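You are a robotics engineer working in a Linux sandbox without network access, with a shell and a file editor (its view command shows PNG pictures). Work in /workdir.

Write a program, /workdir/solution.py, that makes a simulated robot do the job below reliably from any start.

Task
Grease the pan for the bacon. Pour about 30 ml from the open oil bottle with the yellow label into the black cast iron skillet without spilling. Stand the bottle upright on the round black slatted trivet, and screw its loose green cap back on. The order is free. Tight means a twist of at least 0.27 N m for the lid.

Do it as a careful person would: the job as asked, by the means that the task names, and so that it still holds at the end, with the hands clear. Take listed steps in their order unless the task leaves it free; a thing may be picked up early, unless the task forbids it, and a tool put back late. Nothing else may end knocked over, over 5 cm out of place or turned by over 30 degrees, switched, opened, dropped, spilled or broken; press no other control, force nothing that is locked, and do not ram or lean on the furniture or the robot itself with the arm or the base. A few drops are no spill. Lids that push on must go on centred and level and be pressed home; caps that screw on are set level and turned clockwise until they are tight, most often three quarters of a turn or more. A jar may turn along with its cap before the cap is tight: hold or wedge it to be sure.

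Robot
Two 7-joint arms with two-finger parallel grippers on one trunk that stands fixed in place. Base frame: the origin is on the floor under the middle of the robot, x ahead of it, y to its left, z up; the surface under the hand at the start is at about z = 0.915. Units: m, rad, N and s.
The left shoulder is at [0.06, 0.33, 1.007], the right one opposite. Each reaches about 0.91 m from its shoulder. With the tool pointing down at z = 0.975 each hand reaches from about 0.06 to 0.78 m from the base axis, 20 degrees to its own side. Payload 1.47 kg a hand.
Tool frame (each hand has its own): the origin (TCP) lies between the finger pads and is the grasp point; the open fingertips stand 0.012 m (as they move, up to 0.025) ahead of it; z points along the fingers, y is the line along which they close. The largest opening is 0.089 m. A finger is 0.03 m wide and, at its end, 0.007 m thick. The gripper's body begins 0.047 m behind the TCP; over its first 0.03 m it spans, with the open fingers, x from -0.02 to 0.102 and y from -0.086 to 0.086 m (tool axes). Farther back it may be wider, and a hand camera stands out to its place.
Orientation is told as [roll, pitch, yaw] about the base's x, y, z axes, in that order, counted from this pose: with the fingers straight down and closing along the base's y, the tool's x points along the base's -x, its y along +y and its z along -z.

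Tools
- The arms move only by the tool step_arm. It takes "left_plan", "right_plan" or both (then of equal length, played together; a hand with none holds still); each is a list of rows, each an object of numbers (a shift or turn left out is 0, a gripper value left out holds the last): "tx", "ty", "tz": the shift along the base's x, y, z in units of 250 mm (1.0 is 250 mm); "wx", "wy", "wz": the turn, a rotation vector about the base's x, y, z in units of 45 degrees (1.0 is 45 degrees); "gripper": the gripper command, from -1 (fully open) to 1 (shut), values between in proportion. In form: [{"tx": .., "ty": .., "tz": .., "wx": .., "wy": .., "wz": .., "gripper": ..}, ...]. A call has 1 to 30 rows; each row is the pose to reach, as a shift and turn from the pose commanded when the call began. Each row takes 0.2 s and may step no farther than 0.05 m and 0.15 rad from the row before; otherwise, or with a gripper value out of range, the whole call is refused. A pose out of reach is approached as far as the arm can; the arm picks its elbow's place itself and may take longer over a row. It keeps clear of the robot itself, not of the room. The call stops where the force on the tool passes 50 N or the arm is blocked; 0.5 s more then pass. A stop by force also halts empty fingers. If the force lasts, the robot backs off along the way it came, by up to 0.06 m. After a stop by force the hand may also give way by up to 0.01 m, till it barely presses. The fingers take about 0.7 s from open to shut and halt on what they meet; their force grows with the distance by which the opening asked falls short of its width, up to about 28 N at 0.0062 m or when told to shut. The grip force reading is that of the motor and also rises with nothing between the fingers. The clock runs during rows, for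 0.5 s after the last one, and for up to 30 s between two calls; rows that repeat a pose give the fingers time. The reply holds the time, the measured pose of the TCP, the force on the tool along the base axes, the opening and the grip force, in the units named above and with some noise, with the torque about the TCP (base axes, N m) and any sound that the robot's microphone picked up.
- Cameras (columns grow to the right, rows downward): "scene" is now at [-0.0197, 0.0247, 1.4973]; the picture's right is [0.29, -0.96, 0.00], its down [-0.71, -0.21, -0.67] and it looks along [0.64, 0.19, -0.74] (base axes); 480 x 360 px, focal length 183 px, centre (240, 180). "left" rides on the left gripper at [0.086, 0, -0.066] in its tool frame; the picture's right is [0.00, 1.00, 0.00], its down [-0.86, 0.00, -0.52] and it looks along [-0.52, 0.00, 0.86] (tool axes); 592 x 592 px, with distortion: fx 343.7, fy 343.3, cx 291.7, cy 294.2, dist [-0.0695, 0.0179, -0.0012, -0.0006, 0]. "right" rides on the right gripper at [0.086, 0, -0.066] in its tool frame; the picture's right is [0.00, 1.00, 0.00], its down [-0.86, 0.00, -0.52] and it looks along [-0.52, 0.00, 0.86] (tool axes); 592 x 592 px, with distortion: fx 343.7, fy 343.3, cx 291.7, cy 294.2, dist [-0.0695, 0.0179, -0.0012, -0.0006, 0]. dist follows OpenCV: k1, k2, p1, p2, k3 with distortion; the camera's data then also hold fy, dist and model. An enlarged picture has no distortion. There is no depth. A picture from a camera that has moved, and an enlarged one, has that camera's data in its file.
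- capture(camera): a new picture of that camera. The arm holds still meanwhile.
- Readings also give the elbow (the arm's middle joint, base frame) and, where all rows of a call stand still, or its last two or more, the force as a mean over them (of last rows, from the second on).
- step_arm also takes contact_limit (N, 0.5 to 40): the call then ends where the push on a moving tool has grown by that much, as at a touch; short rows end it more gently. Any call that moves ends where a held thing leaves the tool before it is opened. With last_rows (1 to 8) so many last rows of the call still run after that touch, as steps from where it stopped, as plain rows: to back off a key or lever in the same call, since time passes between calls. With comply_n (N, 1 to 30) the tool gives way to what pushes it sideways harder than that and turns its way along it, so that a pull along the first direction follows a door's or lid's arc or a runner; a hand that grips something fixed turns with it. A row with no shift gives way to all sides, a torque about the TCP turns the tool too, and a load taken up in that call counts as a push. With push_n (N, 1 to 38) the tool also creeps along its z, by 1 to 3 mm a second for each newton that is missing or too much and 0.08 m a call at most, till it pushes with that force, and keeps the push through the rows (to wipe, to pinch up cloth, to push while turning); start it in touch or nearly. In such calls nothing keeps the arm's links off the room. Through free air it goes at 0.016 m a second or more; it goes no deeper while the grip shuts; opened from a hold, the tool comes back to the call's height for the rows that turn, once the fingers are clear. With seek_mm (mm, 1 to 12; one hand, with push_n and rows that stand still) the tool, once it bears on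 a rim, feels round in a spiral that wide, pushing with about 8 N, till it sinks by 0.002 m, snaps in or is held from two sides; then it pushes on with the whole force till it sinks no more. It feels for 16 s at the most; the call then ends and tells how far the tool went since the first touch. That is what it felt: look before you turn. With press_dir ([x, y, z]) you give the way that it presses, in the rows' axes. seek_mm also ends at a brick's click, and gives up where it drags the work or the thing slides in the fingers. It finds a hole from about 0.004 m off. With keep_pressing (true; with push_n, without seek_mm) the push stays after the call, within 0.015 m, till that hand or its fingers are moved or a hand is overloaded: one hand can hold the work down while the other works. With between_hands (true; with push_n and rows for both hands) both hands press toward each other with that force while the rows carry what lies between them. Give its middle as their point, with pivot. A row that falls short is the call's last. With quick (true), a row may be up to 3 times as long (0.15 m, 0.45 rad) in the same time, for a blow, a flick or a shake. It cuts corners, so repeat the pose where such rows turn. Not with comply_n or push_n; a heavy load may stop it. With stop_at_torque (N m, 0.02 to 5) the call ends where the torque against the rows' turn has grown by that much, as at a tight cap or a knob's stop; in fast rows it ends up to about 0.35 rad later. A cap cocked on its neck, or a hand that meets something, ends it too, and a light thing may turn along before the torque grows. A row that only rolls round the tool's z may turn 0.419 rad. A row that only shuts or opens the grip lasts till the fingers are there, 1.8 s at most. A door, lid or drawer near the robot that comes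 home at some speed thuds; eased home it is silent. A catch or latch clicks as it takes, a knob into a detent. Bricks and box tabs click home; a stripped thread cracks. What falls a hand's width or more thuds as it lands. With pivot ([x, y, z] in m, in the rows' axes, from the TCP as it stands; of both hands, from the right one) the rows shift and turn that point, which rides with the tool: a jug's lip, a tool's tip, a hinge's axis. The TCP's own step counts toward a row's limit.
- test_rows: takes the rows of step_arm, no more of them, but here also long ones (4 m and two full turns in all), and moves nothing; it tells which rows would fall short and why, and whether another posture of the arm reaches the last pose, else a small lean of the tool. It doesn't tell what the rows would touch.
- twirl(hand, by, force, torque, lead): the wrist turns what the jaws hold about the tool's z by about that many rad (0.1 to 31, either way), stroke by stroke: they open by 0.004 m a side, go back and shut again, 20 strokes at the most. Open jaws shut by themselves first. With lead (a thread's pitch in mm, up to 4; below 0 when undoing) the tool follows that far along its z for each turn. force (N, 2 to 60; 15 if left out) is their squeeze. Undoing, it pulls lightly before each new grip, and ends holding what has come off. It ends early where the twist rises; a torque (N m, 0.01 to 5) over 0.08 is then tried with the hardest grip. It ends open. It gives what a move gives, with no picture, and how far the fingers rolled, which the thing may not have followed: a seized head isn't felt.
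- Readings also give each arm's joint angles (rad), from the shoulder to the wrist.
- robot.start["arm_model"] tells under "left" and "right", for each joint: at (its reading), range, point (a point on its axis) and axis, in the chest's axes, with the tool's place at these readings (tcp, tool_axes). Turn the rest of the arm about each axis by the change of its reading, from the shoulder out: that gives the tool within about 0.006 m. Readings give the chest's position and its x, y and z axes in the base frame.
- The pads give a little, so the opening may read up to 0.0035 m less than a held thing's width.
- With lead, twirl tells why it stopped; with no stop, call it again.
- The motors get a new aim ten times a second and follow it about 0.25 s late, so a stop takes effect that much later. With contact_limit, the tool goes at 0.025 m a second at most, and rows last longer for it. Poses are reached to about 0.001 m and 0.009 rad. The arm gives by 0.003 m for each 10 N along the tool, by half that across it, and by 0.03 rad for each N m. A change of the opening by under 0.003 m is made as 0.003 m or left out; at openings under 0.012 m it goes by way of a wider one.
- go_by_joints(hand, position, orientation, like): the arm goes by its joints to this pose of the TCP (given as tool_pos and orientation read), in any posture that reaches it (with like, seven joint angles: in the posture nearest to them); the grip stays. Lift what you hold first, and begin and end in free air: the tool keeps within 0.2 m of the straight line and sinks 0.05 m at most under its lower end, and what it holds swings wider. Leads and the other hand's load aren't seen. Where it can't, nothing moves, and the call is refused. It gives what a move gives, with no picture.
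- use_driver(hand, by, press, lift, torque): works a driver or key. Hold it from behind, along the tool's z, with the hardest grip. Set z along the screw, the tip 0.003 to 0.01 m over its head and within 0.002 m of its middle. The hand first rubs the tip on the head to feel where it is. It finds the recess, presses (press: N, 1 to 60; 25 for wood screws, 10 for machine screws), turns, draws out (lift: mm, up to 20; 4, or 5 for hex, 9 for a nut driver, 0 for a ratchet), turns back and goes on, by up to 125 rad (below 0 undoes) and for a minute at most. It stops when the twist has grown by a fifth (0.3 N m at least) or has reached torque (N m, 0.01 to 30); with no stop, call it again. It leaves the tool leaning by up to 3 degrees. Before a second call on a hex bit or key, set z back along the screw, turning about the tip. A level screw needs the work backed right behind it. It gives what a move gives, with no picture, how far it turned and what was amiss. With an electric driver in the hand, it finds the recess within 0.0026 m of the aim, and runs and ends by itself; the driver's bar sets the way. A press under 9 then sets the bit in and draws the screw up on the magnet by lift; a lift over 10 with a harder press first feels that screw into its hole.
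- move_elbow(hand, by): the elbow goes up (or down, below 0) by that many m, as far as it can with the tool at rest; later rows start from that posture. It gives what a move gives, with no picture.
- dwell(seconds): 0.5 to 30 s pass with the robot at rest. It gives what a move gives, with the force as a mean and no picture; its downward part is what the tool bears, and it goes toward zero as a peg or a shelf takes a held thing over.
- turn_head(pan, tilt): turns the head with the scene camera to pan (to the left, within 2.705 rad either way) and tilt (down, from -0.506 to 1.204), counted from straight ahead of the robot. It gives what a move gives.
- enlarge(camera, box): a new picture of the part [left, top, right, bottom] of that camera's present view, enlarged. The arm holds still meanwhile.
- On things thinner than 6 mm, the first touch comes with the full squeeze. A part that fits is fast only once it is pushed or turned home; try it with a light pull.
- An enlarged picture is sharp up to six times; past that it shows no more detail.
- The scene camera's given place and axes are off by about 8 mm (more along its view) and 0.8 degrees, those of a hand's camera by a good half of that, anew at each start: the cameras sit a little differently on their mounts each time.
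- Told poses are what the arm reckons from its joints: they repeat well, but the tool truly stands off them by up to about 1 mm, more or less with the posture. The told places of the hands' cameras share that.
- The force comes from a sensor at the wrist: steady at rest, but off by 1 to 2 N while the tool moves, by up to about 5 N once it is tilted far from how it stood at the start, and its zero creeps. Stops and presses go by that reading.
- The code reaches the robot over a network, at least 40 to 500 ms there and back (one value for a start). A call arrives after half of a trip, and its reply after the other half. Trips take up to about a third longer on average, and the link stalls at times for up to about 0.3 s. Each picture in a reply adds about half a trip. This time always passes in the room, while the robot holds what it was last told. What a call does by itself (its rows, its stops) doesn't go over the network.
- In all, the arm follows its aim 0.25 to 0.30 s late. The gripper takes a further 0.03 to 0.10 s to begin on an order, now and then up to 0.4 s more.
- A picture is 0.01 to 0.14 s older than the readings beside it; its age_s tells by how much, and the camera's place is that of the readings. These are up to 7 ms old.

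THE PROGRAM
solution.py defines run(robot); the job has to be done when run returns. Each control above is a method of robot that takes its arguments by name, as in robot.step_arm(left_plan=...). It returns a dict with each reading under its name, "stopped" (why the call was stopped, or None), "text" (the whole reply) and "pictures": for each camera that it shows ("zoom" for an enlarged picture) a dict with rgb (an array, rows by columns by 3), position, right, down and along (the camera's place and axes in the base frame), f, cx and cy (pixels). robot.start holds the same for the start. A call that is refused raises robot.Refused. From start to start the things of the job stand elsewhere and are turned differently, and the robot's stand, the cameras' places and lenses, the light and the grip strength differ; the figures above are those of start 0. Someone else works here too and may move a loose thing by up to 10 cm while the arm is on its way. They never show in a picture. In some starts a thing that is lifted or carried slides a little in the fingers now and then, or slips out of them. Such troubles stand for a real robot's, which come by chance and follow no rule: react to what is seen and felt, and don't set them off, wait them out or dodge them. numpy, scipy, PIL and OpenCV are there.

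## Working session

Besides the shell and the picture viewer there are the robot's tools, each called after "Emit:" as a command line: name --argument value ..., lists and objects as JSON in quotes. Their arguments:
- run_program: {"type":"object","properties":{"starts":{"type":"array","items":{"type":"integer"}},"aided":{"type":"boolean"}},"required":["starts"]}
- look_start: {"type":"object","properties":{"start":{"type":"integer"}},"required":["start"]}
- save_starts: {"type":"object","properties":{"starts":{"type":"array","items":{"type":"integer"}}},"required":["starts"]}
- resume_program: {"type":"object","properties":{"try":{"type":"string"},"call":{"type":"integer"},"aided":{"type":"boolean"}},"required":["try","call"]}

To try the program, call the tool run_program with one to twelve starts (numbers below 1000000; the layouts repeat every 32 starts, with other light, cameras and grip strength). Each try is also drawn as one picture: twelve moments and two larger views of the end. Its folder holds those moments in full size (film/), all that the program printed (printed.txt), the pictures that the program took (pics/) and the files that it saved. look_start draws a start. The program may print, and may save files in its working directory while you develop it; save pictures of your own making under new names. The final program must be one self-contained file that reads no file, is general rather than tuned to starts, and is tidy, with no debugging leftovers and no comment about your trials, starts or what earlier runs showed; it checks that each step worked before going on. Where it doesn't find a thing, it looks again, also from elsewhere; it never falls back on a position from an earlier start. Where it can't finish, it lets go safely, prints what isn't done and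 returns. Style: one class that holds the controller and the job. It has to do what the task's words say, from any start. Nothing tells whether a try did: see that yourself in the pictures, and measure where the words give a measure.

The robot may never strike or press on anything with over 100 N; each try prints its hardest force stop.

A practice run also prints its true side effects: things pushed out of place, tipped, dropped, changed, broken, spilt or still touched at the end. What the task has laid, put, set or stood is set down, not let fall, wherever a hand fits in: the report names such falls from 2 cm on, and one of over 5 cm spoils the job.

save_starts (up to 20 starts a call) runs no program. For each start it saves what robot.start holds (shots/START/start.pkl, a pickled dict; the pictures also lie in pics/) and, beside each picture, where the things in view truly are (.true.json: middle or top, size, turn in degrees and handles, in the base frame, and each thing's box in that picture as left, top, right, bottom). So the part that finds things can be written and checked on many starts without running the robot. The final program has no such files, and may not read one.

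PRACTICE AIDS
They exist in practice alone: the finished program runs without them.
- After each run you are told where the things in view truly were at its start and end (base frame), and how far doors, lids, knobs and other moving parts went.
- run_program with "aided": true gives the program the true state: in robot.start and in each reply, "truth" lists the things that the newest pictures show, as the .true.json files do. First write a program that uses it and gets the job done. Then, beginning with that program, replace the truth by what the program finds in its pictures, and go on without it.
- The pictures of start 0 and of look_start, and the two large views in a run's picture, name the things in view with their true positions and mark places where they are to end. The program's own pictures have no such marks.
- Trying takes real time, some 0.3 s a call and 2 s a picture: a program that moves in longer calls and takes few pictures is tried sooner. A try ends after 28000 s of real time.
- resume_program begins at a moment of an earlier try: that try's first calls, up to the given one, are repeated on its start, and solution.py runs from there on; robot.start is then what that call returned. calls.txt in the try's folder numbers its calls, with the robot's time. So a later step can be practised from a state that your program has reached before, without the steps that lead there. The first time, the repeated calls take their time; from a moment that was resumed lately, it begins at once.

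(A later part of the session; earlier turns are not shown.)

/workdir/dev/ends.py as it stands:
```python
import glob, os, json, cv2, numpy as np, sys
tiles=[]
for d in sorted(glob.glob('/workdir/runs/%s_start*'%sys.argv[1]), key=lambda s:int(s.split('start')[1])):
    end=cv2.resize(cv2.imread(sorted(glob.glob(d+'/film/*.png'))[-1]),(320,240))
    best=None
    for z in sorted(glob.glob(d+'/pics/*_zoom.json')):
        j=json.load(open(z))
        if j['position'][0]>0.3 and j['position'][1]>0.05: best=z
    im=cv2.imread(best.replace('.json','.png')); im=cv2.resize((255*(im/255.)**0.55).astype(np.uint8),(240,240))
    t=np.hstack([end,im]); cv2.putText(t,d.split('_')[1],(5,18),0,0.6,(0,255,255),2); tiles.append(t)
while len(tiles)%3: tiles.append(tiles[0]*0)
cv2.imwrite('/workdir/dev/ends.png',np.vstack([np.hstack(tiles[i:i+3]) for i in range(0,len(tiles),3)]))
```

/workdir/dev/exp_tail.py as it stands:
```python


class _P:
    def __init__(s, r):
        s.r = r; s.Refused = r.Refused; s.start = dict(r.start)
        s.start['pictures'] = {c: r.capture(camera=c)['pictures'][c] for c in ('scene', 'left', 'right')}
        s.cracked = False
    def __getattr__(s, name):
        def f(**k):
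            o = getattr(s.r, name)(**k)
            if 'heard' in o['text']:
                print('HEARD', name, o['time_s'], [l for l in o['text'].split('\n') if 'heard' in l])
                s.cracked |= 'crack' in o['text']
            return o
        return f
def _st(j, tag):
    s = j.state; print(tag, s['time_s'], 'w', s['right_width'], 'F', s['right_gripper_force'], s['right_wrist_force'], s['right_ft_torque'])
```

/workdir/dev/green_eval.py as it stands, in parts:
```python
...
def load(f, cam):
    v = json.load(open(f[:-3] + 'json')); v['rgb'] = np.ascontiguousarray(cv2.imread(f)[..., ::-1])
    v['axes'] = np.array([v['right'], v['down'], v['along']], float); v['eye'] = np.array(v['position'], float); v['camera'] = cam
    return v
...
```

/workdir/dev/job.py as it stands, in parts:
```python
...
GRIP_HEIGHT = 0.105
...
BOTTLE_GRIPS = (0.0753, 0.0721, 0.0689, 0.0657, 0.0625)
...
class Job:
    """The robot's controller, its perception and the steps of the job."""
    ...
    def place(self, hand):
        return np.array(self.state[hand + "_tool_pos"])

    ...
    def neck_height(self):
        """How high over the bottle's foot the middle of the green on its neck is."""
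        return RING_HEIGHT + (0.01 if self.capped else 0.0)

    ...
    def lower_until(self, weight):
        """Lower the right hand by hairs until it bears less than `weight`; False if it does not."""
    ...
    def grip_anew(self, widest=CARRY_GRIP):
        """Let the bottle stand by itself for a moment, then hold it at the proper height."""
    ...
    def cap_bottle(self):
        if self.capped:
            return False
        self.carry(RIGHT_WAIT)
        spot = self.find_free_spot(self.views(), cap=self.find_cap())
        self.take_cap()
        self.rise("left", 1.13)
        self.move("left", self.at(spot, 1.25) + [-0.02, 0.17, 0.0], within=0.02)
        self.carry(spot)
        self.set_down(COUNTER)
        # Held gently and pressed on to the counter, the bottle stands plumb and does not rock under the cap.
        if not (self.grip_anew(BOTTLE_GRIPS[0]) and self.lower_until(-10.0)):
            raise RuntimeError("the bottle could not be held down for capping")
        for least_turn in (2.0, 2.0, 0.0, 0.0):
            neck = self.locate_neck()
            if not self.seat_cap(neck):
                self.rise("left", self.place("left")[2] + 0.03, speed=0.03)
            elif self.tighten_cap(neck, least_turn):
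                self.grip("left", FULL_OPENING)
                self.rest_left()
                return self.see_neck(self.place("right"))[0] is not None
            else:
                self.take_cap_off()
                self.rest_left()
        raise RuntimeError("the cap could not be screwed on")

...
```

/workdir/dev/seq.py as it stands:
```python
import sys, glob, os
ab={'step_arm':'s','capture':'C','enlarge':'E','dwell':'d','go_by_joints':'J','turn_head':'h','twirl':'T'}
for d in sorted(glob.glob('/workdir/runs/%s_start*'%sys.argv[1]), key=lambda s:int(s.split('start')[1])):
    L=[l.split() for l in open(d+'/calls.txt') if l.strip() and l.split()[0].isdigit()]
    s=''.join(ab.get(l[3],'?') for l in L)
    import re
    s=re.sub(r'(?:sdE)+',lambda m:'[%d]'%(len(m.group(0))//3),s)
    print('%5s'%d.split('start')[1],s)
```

```bash
cd /workdir; python - <<'E'
import pickle,glob
for d in sorted(glob.glob('/workdir/runs/055_*')+glob.glob('/workdir/runs/060_*')):
    out=[];last=None
    for f in sorted(glob.glob(d+'/v*.pkl')):
        s=pickle.load(open(f,'rb'))['st']
        if s['right_width']<0.087:
            capping=s['left_tool_pos'][2]>1.19 and abs(s['left_tool_pos'][1]-s['right_tool_pos'][1])<0.03 and s['right_tool_pos'][2]<1.03
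            k=(round(s['right_width']*1000),round(s['right_gripper_force']/2),capping)
            if k!=last: out.append('%s%.1f/%.0f'%('*' if capping else '',s['right_width']*1000,s['right_gripper_force']))
            last=k
    print(d[14:],' '.join(out)[:330])
E
```

```text
055_start103 79.6/18 78.8/22 79.6/22 79.6/23 79.6/23 79.6/23 79.6/22 78.5/21 76.9/21 *77.2/19 77.2/19 77.2/18
055_start116 77.2/28 76.0/27 76.5/24 76.7/25 76.7/25 76.7/25 76.7/25 76.7/25 76.7/25 76.7/25 76.5/24 *78.0/16 78.0/16 76.5/24
055_start12 76.4/20 76.8/22 76.4/20 74.1/20 *72.9/16 *72.9/15 *72.5/15 *72.9/15 72.5/14
055_start15 77.5/19 78.0/19 78.0/19 78.0/19 78.0/19 78.0/19 78.0/19 78.0/19 77.5/18 *77.5/19 *77.3/18 77.3/18 76.3/20
055_start18 76.0/22 76.3/23 71.6/24 *71.6/18 *71.3/19 *70.8/16 69.3/15 69.3/15 69.3/15 69.3/15
055_start30 71.6/18 71.9/19 71.3/18 *71.6/18 *71.3/18 71.3/18
055_start3202 78.8/18 79.5/20 79.2/19 78.1/21 78.1/21 78.1/21 77.7/20 *78.8/15 *78.4/14 78.1/13 76.2/20 76.2/19 76.2/19
055_start800000 77.1/24 77.1/23 77.4/24 75.2/23 75.2/22 75.2/23 75.2/22 75.2/24 73.3/25 *75.2/16 72.0/10 70.4/15 70.4/15
055_start806006 75.2/23 75.2/23 75.7/24 75.7/25 75.7/24 73.3/23 72.8/23 73.3/23 73.7/18 *74.4/16 74.4/15 73.3/21
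055_start807007 72.9/15 72.9/15 73.2/17 73.2/17 73.2/17 73.2/16 *73.2/17 *72.9/14 72.9/16 72.9/15 72.9/16
060_start12 76.4/20 *76.8/20 *76.4/21 *77.2/17 73.7/10 71.4/20 71.4/21 71.4/20
060_start18 72.5/25 71.6/24 71.3/23 71.3/24 69.9/18 *70.8/16 *70.8/17 *70.8/17 *70.5/16 *70.8/17 70.5/16
060_start800000 77.1/23 77.1/23 77.1/23 77.1/23 77.1/23 77.1/23 77.1/23 77.1/23 77.1/23 77.1/23 77.1/23 77.1/24 *78.4/18 78.4/16 76.2/27
```

```bash
cd /workdir; awk 'length>120' dev/job.py; python -m pyflakes dev/job.py 2>/dev/null; cp dev/job.py dev/job_v11.py; cp dev/job.py solution.py
```

```text
(no output)
```

Emit:
run_program --starts '[812012,813013,814014,815015,816016,817017,818018,819019,820020,821021,822022,823023]'

```text
start 812012: the program ran to its end; ended at 306 s after 176 calls; force stops 0; side effects: none; picture: runs/061_start812012/film.png
truly, at the start (base frame, m): sunflower oil bottle middle [0.444, 0.152, 1.051], turned -119.0 degrees; cast iron skillet middle [0.765, -0.053, 0.954], turned 175.0 degrees; trivet top [0.418, -0.184, 0.933], turned -116.0 degrees; lid middle [0.31, 0.02, 0.924], turned -90.0 degrees; trivet middle [0.418, -0.184, 0.924], turned -116.0 degrees; pepper mill middle [0.35, 0.45, 1.005], turned -90.0 degrees
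truly, at the end (base frame, m): sunflower oil bottle middle [0.423, -0.178, 1.069], turned -104.0 degrees; cast iron skillet middle [0.765, -0.053, 0.954], turned 175.0 degrees; lid middle [0.423, -0.178, 1.201], turned -85.0 degrees; pepper mill middle [0.35, 0.45, 1.005], turned -90.0 degrees; trivet middle [0.418, -0.184, 0.924], turned -116.0 degrees; soap pump middle [0.534, -0.562, 1.053], slid to -0.0 (shut 0.0, open 0.014); disposer button middle [0.528, -0.442, 0.933], slid to -0.0 (shut 0.0, open 0.006)
truly, parts that move: soap pump slides from 0 (shut) to 14 (open) mm: -0 at the start, -0 to -0 on the way, -0 at the end; disposer button slides from 0 (shut) to 6 (open) mm: -0 at the start, -0 to -0 on the way, -0 at the end; hob minus key slides from 0 (shut) to 2 (open) mm: -0 at the start, -0 to -0 on the way, -0 at the end; large zone key slides from 0 (shut) to 2 (open) mm: -0 at the start, -0 to -0 on the way, -0 at the end; hob plus key slides from 0 (shut) to 2 (open) mm: -0 at the start, -0 to -0 on the way, -0 at the end
About 29 ml of oil are in the skillet.
All done.

start 813013: the program ran to its end; ended at 299 s after 186 calls; force stops 0; side effects: none; picture: runs/061_start813013/film.png
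truly, at the start (base frame, m): sunflower oil bottle middle [0.471, 0.313, 1.051], turned -30.0 degrees; cast iron skillet middle [0.832, -0.048, 0.954], turned -171.0 degrees; trivet top [0.359, -0.22, 0.933], turned -153.0 degrees; soap pump middle [0.584, -0.562, 1.053], slid to -0.0 (shut 0.0, open 0.014); trivet middle [0.359, -0.22, 0.924], turned -153.0 degrees; soap spout collar middle [0.584, -0.546, 1.031], turned to 0.0 degrees (shut 0.0, open 60.0); disposer button middle [0.578, -0.442, 0.933], slid to -0.0 (shut 0.0, open 0.006); lid middle [0.36, 0.02, 0.924], turned -90.0 degrees
truly, at the end (base frame, m): sunflower oil bottle middle [0.354, -0.212, 1.069], turned -45.0 degrees; cast iron skillet middle [0.832, -0.048, 0.954], turned -171.0 degrees; lid middle [0.354, -0.212, 1.201], turned -80.0 degrees; pepper mill middle [0.4, 0.45, 1.005], turned -90.0 degrees; trivet middle [0.359, -0.22, 0.924], turned -153.0 degrees; soap pump middle [0.584, -0.562, 1.053], slid to -0.0 (shut 0.0, open 0.014); disposer button middle [0.578, -0.442, 0.933], slid to -0.0 (shut 0.0, open 0.006)
truly, parts that move: soap pump slides from 0 (shut) to 14 (open) mm: -0 at the start, -0 to -0 on the way, -0 at the end; soap spout collar turns from 0 (shut) to 60 (open) degrees: 0 at the start, 0 to 0 on the way, 0 at the end; disposer button slides from 0 (shut) to 6 (open) mm: -0 at the start, -0 to -0 on the way, -0 at the end; hob minus key slides from 0 (shut) to 2 (open) mm: -0 at the start, -0 to -0 on the way, -0 at the end; large zone key slides from 0 (shut) to 2 (open) mm: -0 at the start, -0 to -0 on the way, -0 at the end; hob plus key slides from 0 (shut) to 2 (open) mm: -0 at the start, -0 to -0 on the way, -0 at the end
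About 29 ml of oil are in the skillet.
All done.

start 814014: the program ran to its end; ended at 332 s after 180 calls; force stops 0; side effects: none; picture: runs/061_start814014/film.png
truly, at the start (base frame, m): sunflower oil bottle middle [0.427, 0.16, 1.051], turned 177.0 degrees; cast iron skillet middle [0.955, -0.213, 0.954], turned -6.0 degrees; trivet top [0.54, -0.236, 0.933], turned -162.0 degrees; lid middle [0.51, -0.08, 0.924], turned -90.0 degrees
truly, at the end (base frame, m): sunflower oil bottle middle [0.54, -0.232, 1.069], turned 148.0 degrees; cast iron skillet middle [0.955, -0.213, 0.954], turned -6.0 degrees; lid middle [0.54, -0.232, 1.201], turned -111.0 degrees; trivet middle [0.54, -0.236, 0.924], turned -162.0 degrees; pepper mill middle [0.55, 0.35, 1.005], turned -90.0 degrees
truly, parts that move: disposer button slides from 0 (shut) to 6 (open) mm: -0 at the start, -0 to -0 on the way, -0 at the end; soap pump slides from 0 (shut) to 14 (open) mm: -0 at the start, -0 to -0 on the way, -0 at the end; soap spout collar turns from 0 (shut) to 60 (open) degrees: 0 at the start, 0 to 0 on the way, 0 at the end
About 30 ml of oil are in the skillet.
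All done.

start 815015: the program ran to its end; ended at 380 s after 200 calls; force stops 0; side effects: none; picture: runs/061_start815015/film.png
truly, at the start (base frame, m): sunflower oil bottle middle [0.475, 0.147, 1.051], turned 15.0 degrees; cast iron skillet middle [0.858, -0.124, 0.954], turned -1.0 degrees; trivet top [0.398, -0.422, 0.933], turned -141.0 degrees; lid middle [0.36, -0.03, 0.924], turned -90.0 degrees; pepper mill middle [0.4, 0.4, 1.005], turned -90.0 degrees
truly, at the end (base frame, m): sunflower oil bottle middle [0.402, -0.422, 1.069], turned -29.0 degrees; cast iron skillet middle [0.858, -0.124, 0.954], turned -1.0 degrees; trivet top [0.398, -0.422, 0.933], turned -141.0 degrees; lid middle [0.402, -0.422, 1.201], turned -128.0 degrees; pepper mill middle [0.4, 0.4, 1.005], turned -90.0 degrees; trivet middle [0.398, -0.422, 0.924], turned -141.0 degrees
truly, parts that move: disposer button slides from 0 (shut) to 6 (open) mm: -0 at the start, -0 to -0 on the way, -0 at the end; soap pump slides from 0 (shut) to 14 (open) mm: -0 at the start, -0 to -0 on the way, -0 at the end
About 29 ml of oil are in the skillet.
All done.

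start 816016: the program ran to its end; ended at 320 s after 181 calls; force stops 0; side effects: none; picture: runs/061_start816016/film.png
truly, at the start (base frame, m): sunflower oil bottle middle [0.42, 0.202, 1.051], turned 29.0 degrees; cast iron skillet middle [0.665, -0.07, 0.954], turned -91.0 degrees; trivet top [0.349, -0.177, 0.933], turned -84.0 degrees; lid middle [0.31, 0.02, 0.924], turned -90.0 degrees; trivet middle [0.349, -0.177, 0.924], turned -84.0 degrees; pepper mill middle [0.35, 0.45, 1.005], turned -90.0 degrees
truly, at the end (base frame, m): sunflower oil bottle middle [0.343, -0.173, 1.069], turned 43.0 degrees; cast iron skillet middle [0.665, -0.07, 0.954], turned -91.0 degrees; lid middle [0.343, -0.173, 1.201], turned -66.0 degrees; pepper mill middle [0.35, 0.45, 1.005], turned -90.0 degrees; trivet middle [0.349, -0.177, 0.924], turned -84.0 degrees; soap pump middle [0.534, -0.562, 1.053], slid to -0.0 (shut 0.0, open 0.014); disposer button middle [0.528, -0.442, 0.933], slid to -0.0 (shut 0.0, open 0.006)
truly, parts that move: soap pump slides from 0 (shut) to 14 (open) mm: -0 at the start, -0 to -0 on the way, -0 at the end; disposer button slides from 0 (shut) to 6 (open) mm: -0 at the start, -0 to -0 on the way, -0 at the end; soap spout collar turns from 0 (shut) to 60 (open) degrees: 0 at the start, 0 to 0 on the way, 0 at the end
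About 31 ml of oil are in the skillet.
All done.

start 817017: the program ran to its end; ended at 508 s after 307 calls; force stops 0; side effects: none; picture: runs/061_start817017/film.png
truly, at the start (base frame, m): sunflower oil bottle middle [0.489, 0.231, 1.051], turned -169.0 degrees; cast iron skillet middle [0.761, -0.139, 0.954], turned 10.0 degrees; trivet top [0.363, -0.357, 0.933], turned -154.0 degrees; lid middle [0.36, -0.03, 0.924], turned -90.0 degrees; pepper mill middle [0.4, 0.4, 1.005], turned -90.0 degrees
truly, at the end (base frame, m): sunflower oil bottle middle [0.36, -0.353, 1.069], turned 161.0 degrees; cast iron skillet middle [0.761, -0.139, 0.954], turned 10.0 degrees; lid middle [0.36, -0.353, 1.201], turned -161.0 degrees; pepper mill middle [0.4, 0.4, 1.005], turned -90.0 degrees; trivet middle [0.363, -0.357, 0.924], turned -154.0 degrees
truly, parts that move: disposer button slides from 0 (shut) to 6 (open) mm: -0 at the start, -0 to -0 on the way, -0 at the end; soap spout collar turns from 0 (shut) to 60 (open) degrees: 0 at the start, 0 to 0 on the way, 0 at the end; soap pump slides from 0 (shut) to 14 (open) mm: -0 at the start, -0 to -0 on the way, -0 at the end
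Trouble: the bottle could not be held down for capping
About 29 ml of oil are in the skillet.
All done.

start 818018: the program ran to its end; ended at 314 s after 188 calls; force stops 0; side effects: none; picture: runs/061_start818018/film.png
truly, at the start (base frame, m): sunflower oil bottle middle [0.454, 0.197, 1.051], turned 109.0 degrees; cast iron skillet middle [0.965, -0.213, 0.954], turned -6.0 degrees; trivet top [0.567, -0.331, 0.933], turned 133.0 degrees; lid middle [0.46, -0.13, 0.924], turned -90.0 degrees; pepper mill middle [0.5, 0.3, 1.005], turned -90.0 degrees
truly, at the end (base frame, m): sunflower oil bottle middle [0.564, -0.329, 1.069], turned 35.0 degrees; cast iron skillet middle [0.965, -0.213, 0.954], turned -6.0 degrees; lid middle [0.564, -0.329, 1.201], turned -150.0 degrees; pepper mill middle [0.5, 0.3, 1.005], turned -90.0 degrees
truly, parts that move: disposer button slides from 0 (shut) to 6 (open) mm: -0 at the start, -0 to -0 on the way, -0 at the end; soap pump slides from 0 (shut) to 14 (open) mm: -0 at the start, -0 to -0 on the way, -0 at the end
About 30 ml of oil are in the skillet.
All done.

start 819019: the program ran to its end; ended at 377 s after 181 calls; force stops 0; side effects: none; picture: runs/061_start819019/film.png
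truly, at the start (base frame, m): sunflower oil bottle middle [0.436, 0.17, 1.051], turned -53.0 degrees; cast iron skillet middle [0.822, 0.05, 0.954], turned 39.0 degrees; trivet top [0.335, -0.084, 0.933], turned 97.0 degrees; trivet middle [0.335, -0.084, 0.924], turned 97.0 degrees; lid middle [0.36, 0.07, 0.924], turned -90.0 degrees
truly, at the end (base frame, m): sunflower oil bottle middle [0.331, -0.073, 1.069], turned -33.0 degrees; cast iron skillet middle [0.822, 0.05, 0.954], turned 39.0 degrees; lid middle [0.331, -0.073, 1.201], turned -63.0 degrees; pepper mill middle [0.4, 0.5, 1.005], turned -90.0 degrees; soap pump middle [0.584, -0.512, 1.053], slid to -0.0 (shut 0.0, open 0.014); disposer button middle [0.578, -0.392, 0.933], slid to -0.0 (shut 0.0, open 0.006); trivet middle [0.335, -0.084, 0.924], turned 97.0 degrees
truly, parts that move: soap pump slides from 0 (shut) to 14 (open) mm: -0 at the start, -0 to -0 on the way, -0 at the end; soap spout collar turns from 0 (shut) to 60 (open) degrees: 0 at the start, 0 to 0 on the way, 0 at the end; disposer button slides from 0 (shut) to 6 (open) mm: -0 at the start, -0 to -0 on the way, -0 at the end
About 30 ml of oil are in the skillet.
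All done.

start 820020: the program ran to its end; ended at 301 s after 188 calls; force stops 0; side effects: none; picture: runs/061_start820020/film.png
truly, at the start (base frame, m): sunflower oil bottle middle [0.405, 0.33, 1.051], turned -27.0 degrees; cast iron skillet middle [0.819, -0.094, 0.954], turned 7.0 degrees; trivet top [0.429, -0.273, 0.933], turned -130.0 degrees; trivet middle [0.429, -0.273, 0.924], turned -130.0 degrees; lid middle [0.36, 0.02, 0.924], turned -90.0 degrees; soap pump middle [0.584, -0.562, 1.053], slid to -0.0 (shut 0.0, open 0.014); pepper mill middle [0.4, 0.45, 1.005], turned -90.0 degrees
truly, at the end (base frame, m): sunflower oil bottle middle [0.431, -0.269, 1.069], turned -51.0 degrees; cast iron skillet middle [0.819, -0.094, 0.954], turned 7.0 degrees; lid middle [0.431, -0.269, 1.201], turned -123.0 degrees; pepper mill middle [0.4, 0.45, 1.005], turned -90.0 degrees; trivet middle [0.429, -0.273, 0.924], turned -130.0 degrees; soap pump middle [0.584, -0.562, 1.053], slid to -0.0 (shut 0.0, open 0.014); disposer button middle [0.578, -0.442, 0.933], slid to -0.0 (shut 0.0, open 0.006)
truly, parts that move: soap pump slides from 0 (shut) to 14 (open) mm: -0 at the start, -0 to -0 on the way, -0 at the end; disposer button slides from 0 (shut) to 6 (open) mm: -0 at the start, -0 to -0 on the way, -0 at the end
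About 29 ml of oil are in the skillet.
All done.

start 821021: the program ran to its end; ended at 340 s after 201 calls; force stops 0; side effects: none; picture: runs/061_start821021/film.png
truly, at the start (base frame, m): sunflower oil bottle middle [0.429, 0.018, 1.051], turned -144.0 degrees; cast iron skillet middle [0.772, -0.05, 0.954], turned 39.0 degrees; trivet top [0.324, -0.288, 0.933], turned -156.0 degrees; lid middle [0.31, -0.03, 0.924], turned -90.0 degrees; trivet middle [0.324, -0.288, 0.924], turned -156.0 degrees; pepper mill middle [0.35, 0.4, 1.005], turned -90.0 degrees
truly, at the end (base frame, m): sunflower oil bottle middle [0.321, -0.27, 1.069], turned -138.0 degrees; cast iron skillet middle [0.772, -0.05, 0.954], turned 39.0 degrees; lid middle [0.321, -0.27, 1.201], turned -80.0 degrees; pepper mill middle [0.35, 0.4, 1.005], turned -90.0 degrees; trivet middle [0.324, -0.288, 0.924], turned -156.0 degrees
truly, parts that move: disposer button slides from 0 (shut) to 6 (open) mm: -0 at the start, -0 to -0 on the way, -0 at the end; soap pump slides from 0 (shut) to 14 (open) mm: -0 at the start, -0 to -0 on the way, -0 at the end; soap spout collar turns from 0 (shut) to 60 (open) degrees: 0 at the start, 0 to 0 on the way, 0 at the end
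About 31 ml of oil are in the skillet.
All done.

start 822022: the program ran to its end; ended at 321 s after 188 calls; force stops 0; side effects: none; picture: runs/061_start822022/film.png
truly, at the start (base frame, m): sunflower oil bottle middle [0.346, 0.199, 1.051], turned 48.0 degrees; cast iron skillet middle [0.936, -0.054, 0.954], turned -7.0 degrees; trivet top [0.486, -0.058, 0.933], turned 87.0 degrees; soap pump middle [0.584, -0.562, 1.053], slid to -0.0 (shut 0.0, open 0.014); disposer button middle [0.578, -0.442, 0.933], slid to -0.0 (shut 0.0, open 0.006); trivet middle [0.486, -0.058, 0.924], turned 87.0 degrees; lid middle [0.36, 0.02, 0.924], turned -90.0 degrees
truly, at the end (base frame, m): sunflower oil bottle middle [0.488, -0.058, 1.069], turned 26.0 degrees; cast iron skillet middle [0.936, -0.054, 0.954], turned -7.0 degrees; lid middle [0.488, -0.058, 1.201], turned -91.0 degrees; pepper mill middle [0.4, 0.45, 1.005], turned -90.0 degrees; soap pump middle [0.584, -0.562, 1.053], slid to -0.0 (shut 0.0, open 0.014); trivet middle [0.486, -0.058, 0.924], turned 87.0 degrees; disposer button middle [0.578, -0.442, 0.933], slid to -0.0 (shut 0.0, open 0.006)
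truly, parts that move: soap pump slides from 0 (shut) to 14 (open) mm: -0 at the start, -0 to -0 on the way, -0 at the end; disposer button slides from 0 (shut) to 6 (open) mm: -0 at the start, -0 to -0 on the way, -0 at the end; hob minus key slides from 0 (shut) to 2 (open) mm: -0 at the start, -0 to -0 on the way, -0 at the end; large zone key slides from 0 (shut) to 2 (open) mm: -0 at the start, -0 to -0 on the way, -0 at the end; hob plus key slides from 0 (shut) to 2 (open) mm: -0 at the start, -0 to -0 on the way, -0 at the end
About 30 ml of oil are in the skillet.
All done.

start 823023: the program ran to its end; ended at 381 s after 187 calls; force stops 0; side effects: none; picture: runs/061_start823023/film.png
truly, at the start (base frame, m): sunflower oil bottle middle [0.454, 0.316, 1.051], turned 133.0 degrees; cast iron skillet middle [0.75, 0.034, 0.954], turned 179.0 degrees; trivet top [0.357, -0.234, 0.933], turned 21.0 degrees; soap pump middle [0.534, -0.512, 1.053], slid to -0.0 (shut 0.0, open 0.014); soap spout collar middle [0.534, -0.496, 1.031], turned to 0.0 degrees (shut 0.0, open 60.0); trivet middle [0.357, -0.234, 0.924], turned 21.0 degrees; lid middle [0.31, 0.07, 0.924], turned -90.0 degrees; disposer button middle [0.528, -0.392, 0.933], slid to -0.0 (shut 0.0, open 0.006); pepper mill middle [0.35, 0.5, 1.005], turned -90.0 degrees
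truly, at the end (base frame, m): sunflower oil bottle middle [0.357, -0.233, 1.069], turned 131.0 degrees; cast iron skillet middle [0.75, 0.034, 0.954], turned 179.0 degrees; lid middle [0.357, -0.233, 1.201], turned -77.0 degrees; pepper mill middle [0.35, 0.5, 1.005], turned -90.0 degrees; soap pump middle [0.534, -0.512, 1.053], slid to -0.0 (shut 0.0, open 0.014); soap spout collar middle [0.534, -0.496, 1.031], turned to 0.0 degrees (shut 0.0, open 60.0); trivet middle [0.357, -0.234, 0.924], turned 21.0 degrees; disposer button middle [0.528, -0.392, 0.933], slid to -0.0 (shut 0.0, open 0.006)
truly, parts that move: soap pump slides from 0 (shut) to 14 (open) mm: -0 at the start, -0 to -0 on the way, -0 at the end; soap spout collar turns from 0 (shut) to 60 (open) degrees: 0 at the start, 0 to 0 on the way, 0 at the end; disposer button slides from 0 (shut) to 6 (open) mm: -0 at the start, -0 to -0 on the way, -0 at the end
About 34 ml of oil are in the skillet.
All done.
```

```bash
cd /workdir; python dev/ends.py 061; python dev/seq.py 061
```

```text
812012 JsJhChCEhChCEssCsCsEsEdssssshCEdshCEJsCEssEEdE[9]ssssJshCEhCCCCssCsCssssssCsCssshCEssdsdhCEsEsdsssdsdsdsCsCssCsCsCssssTsssJEsshCEshCEhCssdsdhCEhCsssshCE
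813013 JsJhChCEhChCEssCsCssEsEdssssshCEdshCEJsCEssEEdE[10]ssssJshCEhCCCCssCsCssssssCsCsssshCEssdsdhCEsEsdssdsdsdsdsCsCssCsCssTsssJEssshCEshCEhCsshCEhCssdsdhCEhCsssshCE
814014 JsJhChCEhChCEssCsCsEsEdssssshCEdshCEJsCEssEEdE[8]ssssJshCEhCCCCssCsCssssssssCsCssshCEssdsdhCEsEsdssssdsdsdsdsdsCsCsCsCssTsssJEshCEshCEhCshCEhCssdsdhCEhCsssshCE
815015 JsJhChCEhChCEssCsCsEsEdssssshCEdshCEJsCEssEEdE[9]ssssJshCEhCCCCssCsCssssssCsCssshCEssdsdhCEsEsdssdsdsdsCsCsssCsCsssTsssJEssshCEssdsdhCEsEsdssssshCEshCEhCshCEhCssdsdhCEhCsssshCE
816016 JsJhChCEhChCEssCsCsssEsEdssssshCEdshCEJsCEssEEdE[11]ssssJshCEhCCCCssCsCssssssCsCssshCEssdsdhCEsEsdsdsdsdsCsCsCsCsCssTsssJEsssshCEshCEhCssdsdhCEhCsssshCE
817017 JsJhChCEhChCEssCsCsssEsEdssssshCEdshCEJsCEssEEdE[10]ssssJshCEhCCCCssCsCssssssCsCssshCEssdsdhCEsEsdssdsdsdsdsdsssJssEshCEshCEhCsssssssJhCEsEhCshCEssdsdhCEssssCEssCsCsEsEdssssshCEshCEhCCCCssCsCsssssssCsCssshCEssdsdhCEsEsdsssdsdsdsdsCsCssCsCsssTsssJEsshCEshCEhCshCEhCssdsdhCEhCsssshCE
818018 JsJhChCEhChCEssCsCsssEsEdssssshCEdshCEJsCEssEEdE[10]ssssJshCEhCCCCssCsCssssssssCsCssshCEssdsdhCEsEsdsdsdsdsdsCsCsCsCssTsssJEsssshCEshCEhCshCEhCssdsdhCEhCsssshCEsE
819019 JsJhChCEhChCEssCsCsEsEdssssshCEdshCEJsCEssEEdE[9]ssssJshCEhCCCCssCsCssssssCsCssshCEssdsdhCEsEsdsssdsdsdsCsCsCsCsCssssTsssJEsshCEshCEhCshCEhCssdsdhCEhCsssshCE
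820020 JsJhChCEhChCEssCsCssEsEdssssshCEdshCEJsCEssEEdE[10]ssssJshCEhCCCCssCsCssssssCsCssshCEssdsdhCEsEsdssdsdsdsdsdsCsCssCsCssssTsssJEssshCEshCEhCshCEhCssdsdhCEhCsssshCE
821021 JsJhChCEhChCEssCsCsssEsEdssssshCEssdsdhCEsEsdssssshCEdshCEJsCEssEEdE[10]ssssJshCEhCCCCssCsCsssssssCsCsssshCEssdsdhCEsEsdssdsdsdsCsCsCsCsCsssTsssJEssshCEshCEhCssdsdhCEhCsssshCE
822022 JsJhChCEhChCEssCsCsEsEdssssshCEdshCEJsCEssEEdE[11]ssssJshCEhCCCCssCsCssssssCsCssshCEssdsdhCEsEsdsssdsdsdsCsCssCsCsCssssTsssJEsshCEshCEhCshCEhCssdsdhCEhCsssshCE
823023 JsJhChCEhChCEssCsCsssEsEdssssshCEdshCEJsCEssEEdE[10]ssssJshCEhCCCCssCsCssssssssCsCssshCEssdsdhCEsEsdssdsdsdsCsCsCsCsCsssTsssJEssshCEshCEhCshCEhCssdsdhCEhCsssshCE
```

View /workdir/dev/ends.png

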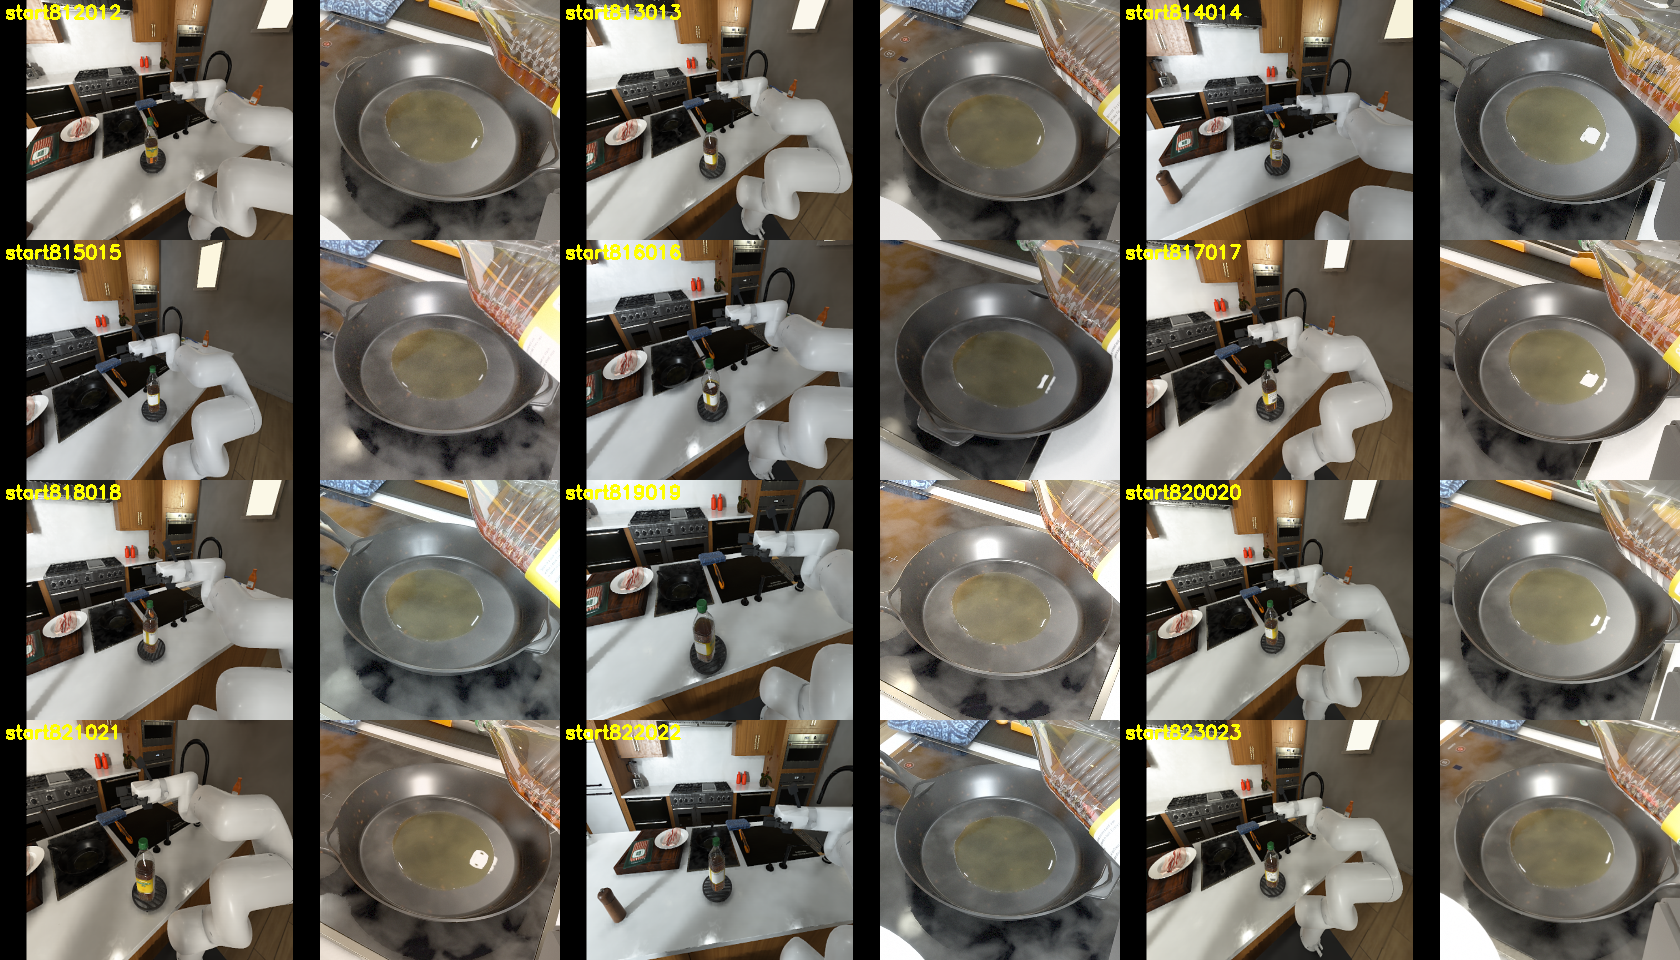

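```bash
cd /workdir; python - <<'E'
L=[l.split() for l in open('runs/061_start817017/calls.txt')]
print(' '.join('%s:%s'%(l[0],l[3][:2]) for l in L[100:150]))
E
(cat dev/job.py dev/exp_tail.py; cat <<'E'

def run(robot):
    j = Job(_P(robot)); j.bottle_held = True
    j.neck_in_hand = np.array([j.neck_height() - GRIP_HEIGHT, 0, 0.002])
    w, g = Job.weight, Job.grip
    def W(s, *a):
        r = w(s, *a); print('weight %.1f' % r, s.place('right'), s.state['right_width'], s.state['right_gripper_force'], [(t['centre'], t.get('tilt')) for t in robot.capture(camera='scene')['truth'] if 'bottle' in t['name']]); return r
    def G(s, *a):
        r = g(s, *a); print('grip', a, r, s.state['right_gripper_force']); return r
    Job.weight, Job.grip = W, G
    print(j.grip_anew(BOTTLE_GRIPS[0]), j.lower_until(-10.0), j.lower_until(-10.0))
E
) > solution.py
```

```text
101:st 102:st 103:st 104:ca 105:st 106:ca 107:st 108:st 109:st 110:tu 111:ca 112:en 113:st 114:st 115:dw 116:st 117:dw 118:tu 119:ca 120:en 121:st 122:en 123:st 124:dw 125:st 126:st 127:dw 128:st 129:dw 130:st 131:dw 132:st 133:dw 134:st 135:dw 136:st 137:st 138:st 139:go 140:st 141:st 142:en 143:st 144:tu 145:ca 146:en 147:st 148:tu 149:ca 150:en
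```

Emit:
resume_program --try "061_start817017" --call 120 --aided true

```text
start 817017: the program ran to its end; ended at 218 s after 24 calls; force stops 0; side effects: oil is still touched; oil/cap is still touched; picture: runs/062_start817017/film.png
truly, at the start (base frame, m): sunflower oil bottle middle [0.489, 0.231, 1.051], turned -169.0 degrees; cast iron skillet middle [0.761, -0.139, 0.954], turned 10.0 degrees; trivet top [0.363, -0.357, 0.933], turned -154.0 degrees; lid middle [0.36, -0.03, 0.924], turned -90.0 degrees; pepper mill middle [0.4, 0.4, 1.005], turned -90.0 degrees
truly, at the end (base frame, m): sunflower oil bottle middle [0.41, 0.101, 1.051], turned -180.0 degrees; cast iron skillet middle [0.761, -0.139, 0.954], turned 10.0 degrees; trivet top [0.363, -0.357, 0.933], turned -154.0 degrees; lid middle [0.389, 0.27, 1.231], turned -90.0 degrees; pepper mill middle [0.4, 0.4, 1.005], turned -90.0 degrees
truly, parts that move: disposer button slides from 0 (shut) to 6 (open) mm: -0 at the start, -0 to -0 on the way, -0 at the end; soap pump slides from 0 (shut) to 14 (open) mm: -0 at the start, -0 to -0 on the way, -0 at the end
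grip ('right', 0.0887) 0.0887 0.1
weight -0.1 [0.4105 0.0996 1.0179] 0.0887 0.0 [([0.41, 0.1, 1.051], 0)]
grip ('right', 0.0753) 0.0785 9.4
grip ('right', 0.0721) 0.0772 15.0
weight -0.0 [0.4099 0.0991 1.0181] 0.0772 15.2 [([0.41, 0.101, 1.051], 0)]
weight -7.1 [0.4097 0.1002 1.0174] 0.0769 14.2 [([0.41, 0.101, 1.052], 0)]
weight -9.5 [0.4097 0.1002 1.0173] 0.0772 14.3 [([0.41, 0.101, 1.051], 0)]
weight -11.2 [0.4097 0.1004 1.0172] 0.0769 14.7 [([0.41, 0.101, 1.051], 0)]
weight -11.1 [0.4097 0.1004 1.0171] 0.0769 14.1 [([0.41, 0.101, 1.051], 0)]
True True True
```

```bash
cd /workdir; python - <<'E'
s=open('dev/job.py').read()
old='''        if not (self.grip_anew(BOTTLE_GRIPS[0]) and self.lower_until(-10.0)):'''
new='''        if not (self.grip_anew(BOTTLE_GRIPS[0]) and (self.lower_until(-10.0) or self.lower_until(-4.0))):'''
assert old in s
open('dev/job.py','w').write(s.replace(old,new))
E
awk 'length>120' dev/job.py; cp dev/job.py dev/job_v12.py; cp dev/job.py solution.py; python -c "import solution"; grep -nE "open\(|pickle|truth|import " solution.py
```

```text
6:import warnings
8:import cv2
9:import numpy as np
10:from scipy.spatial.transform import Rotation
```

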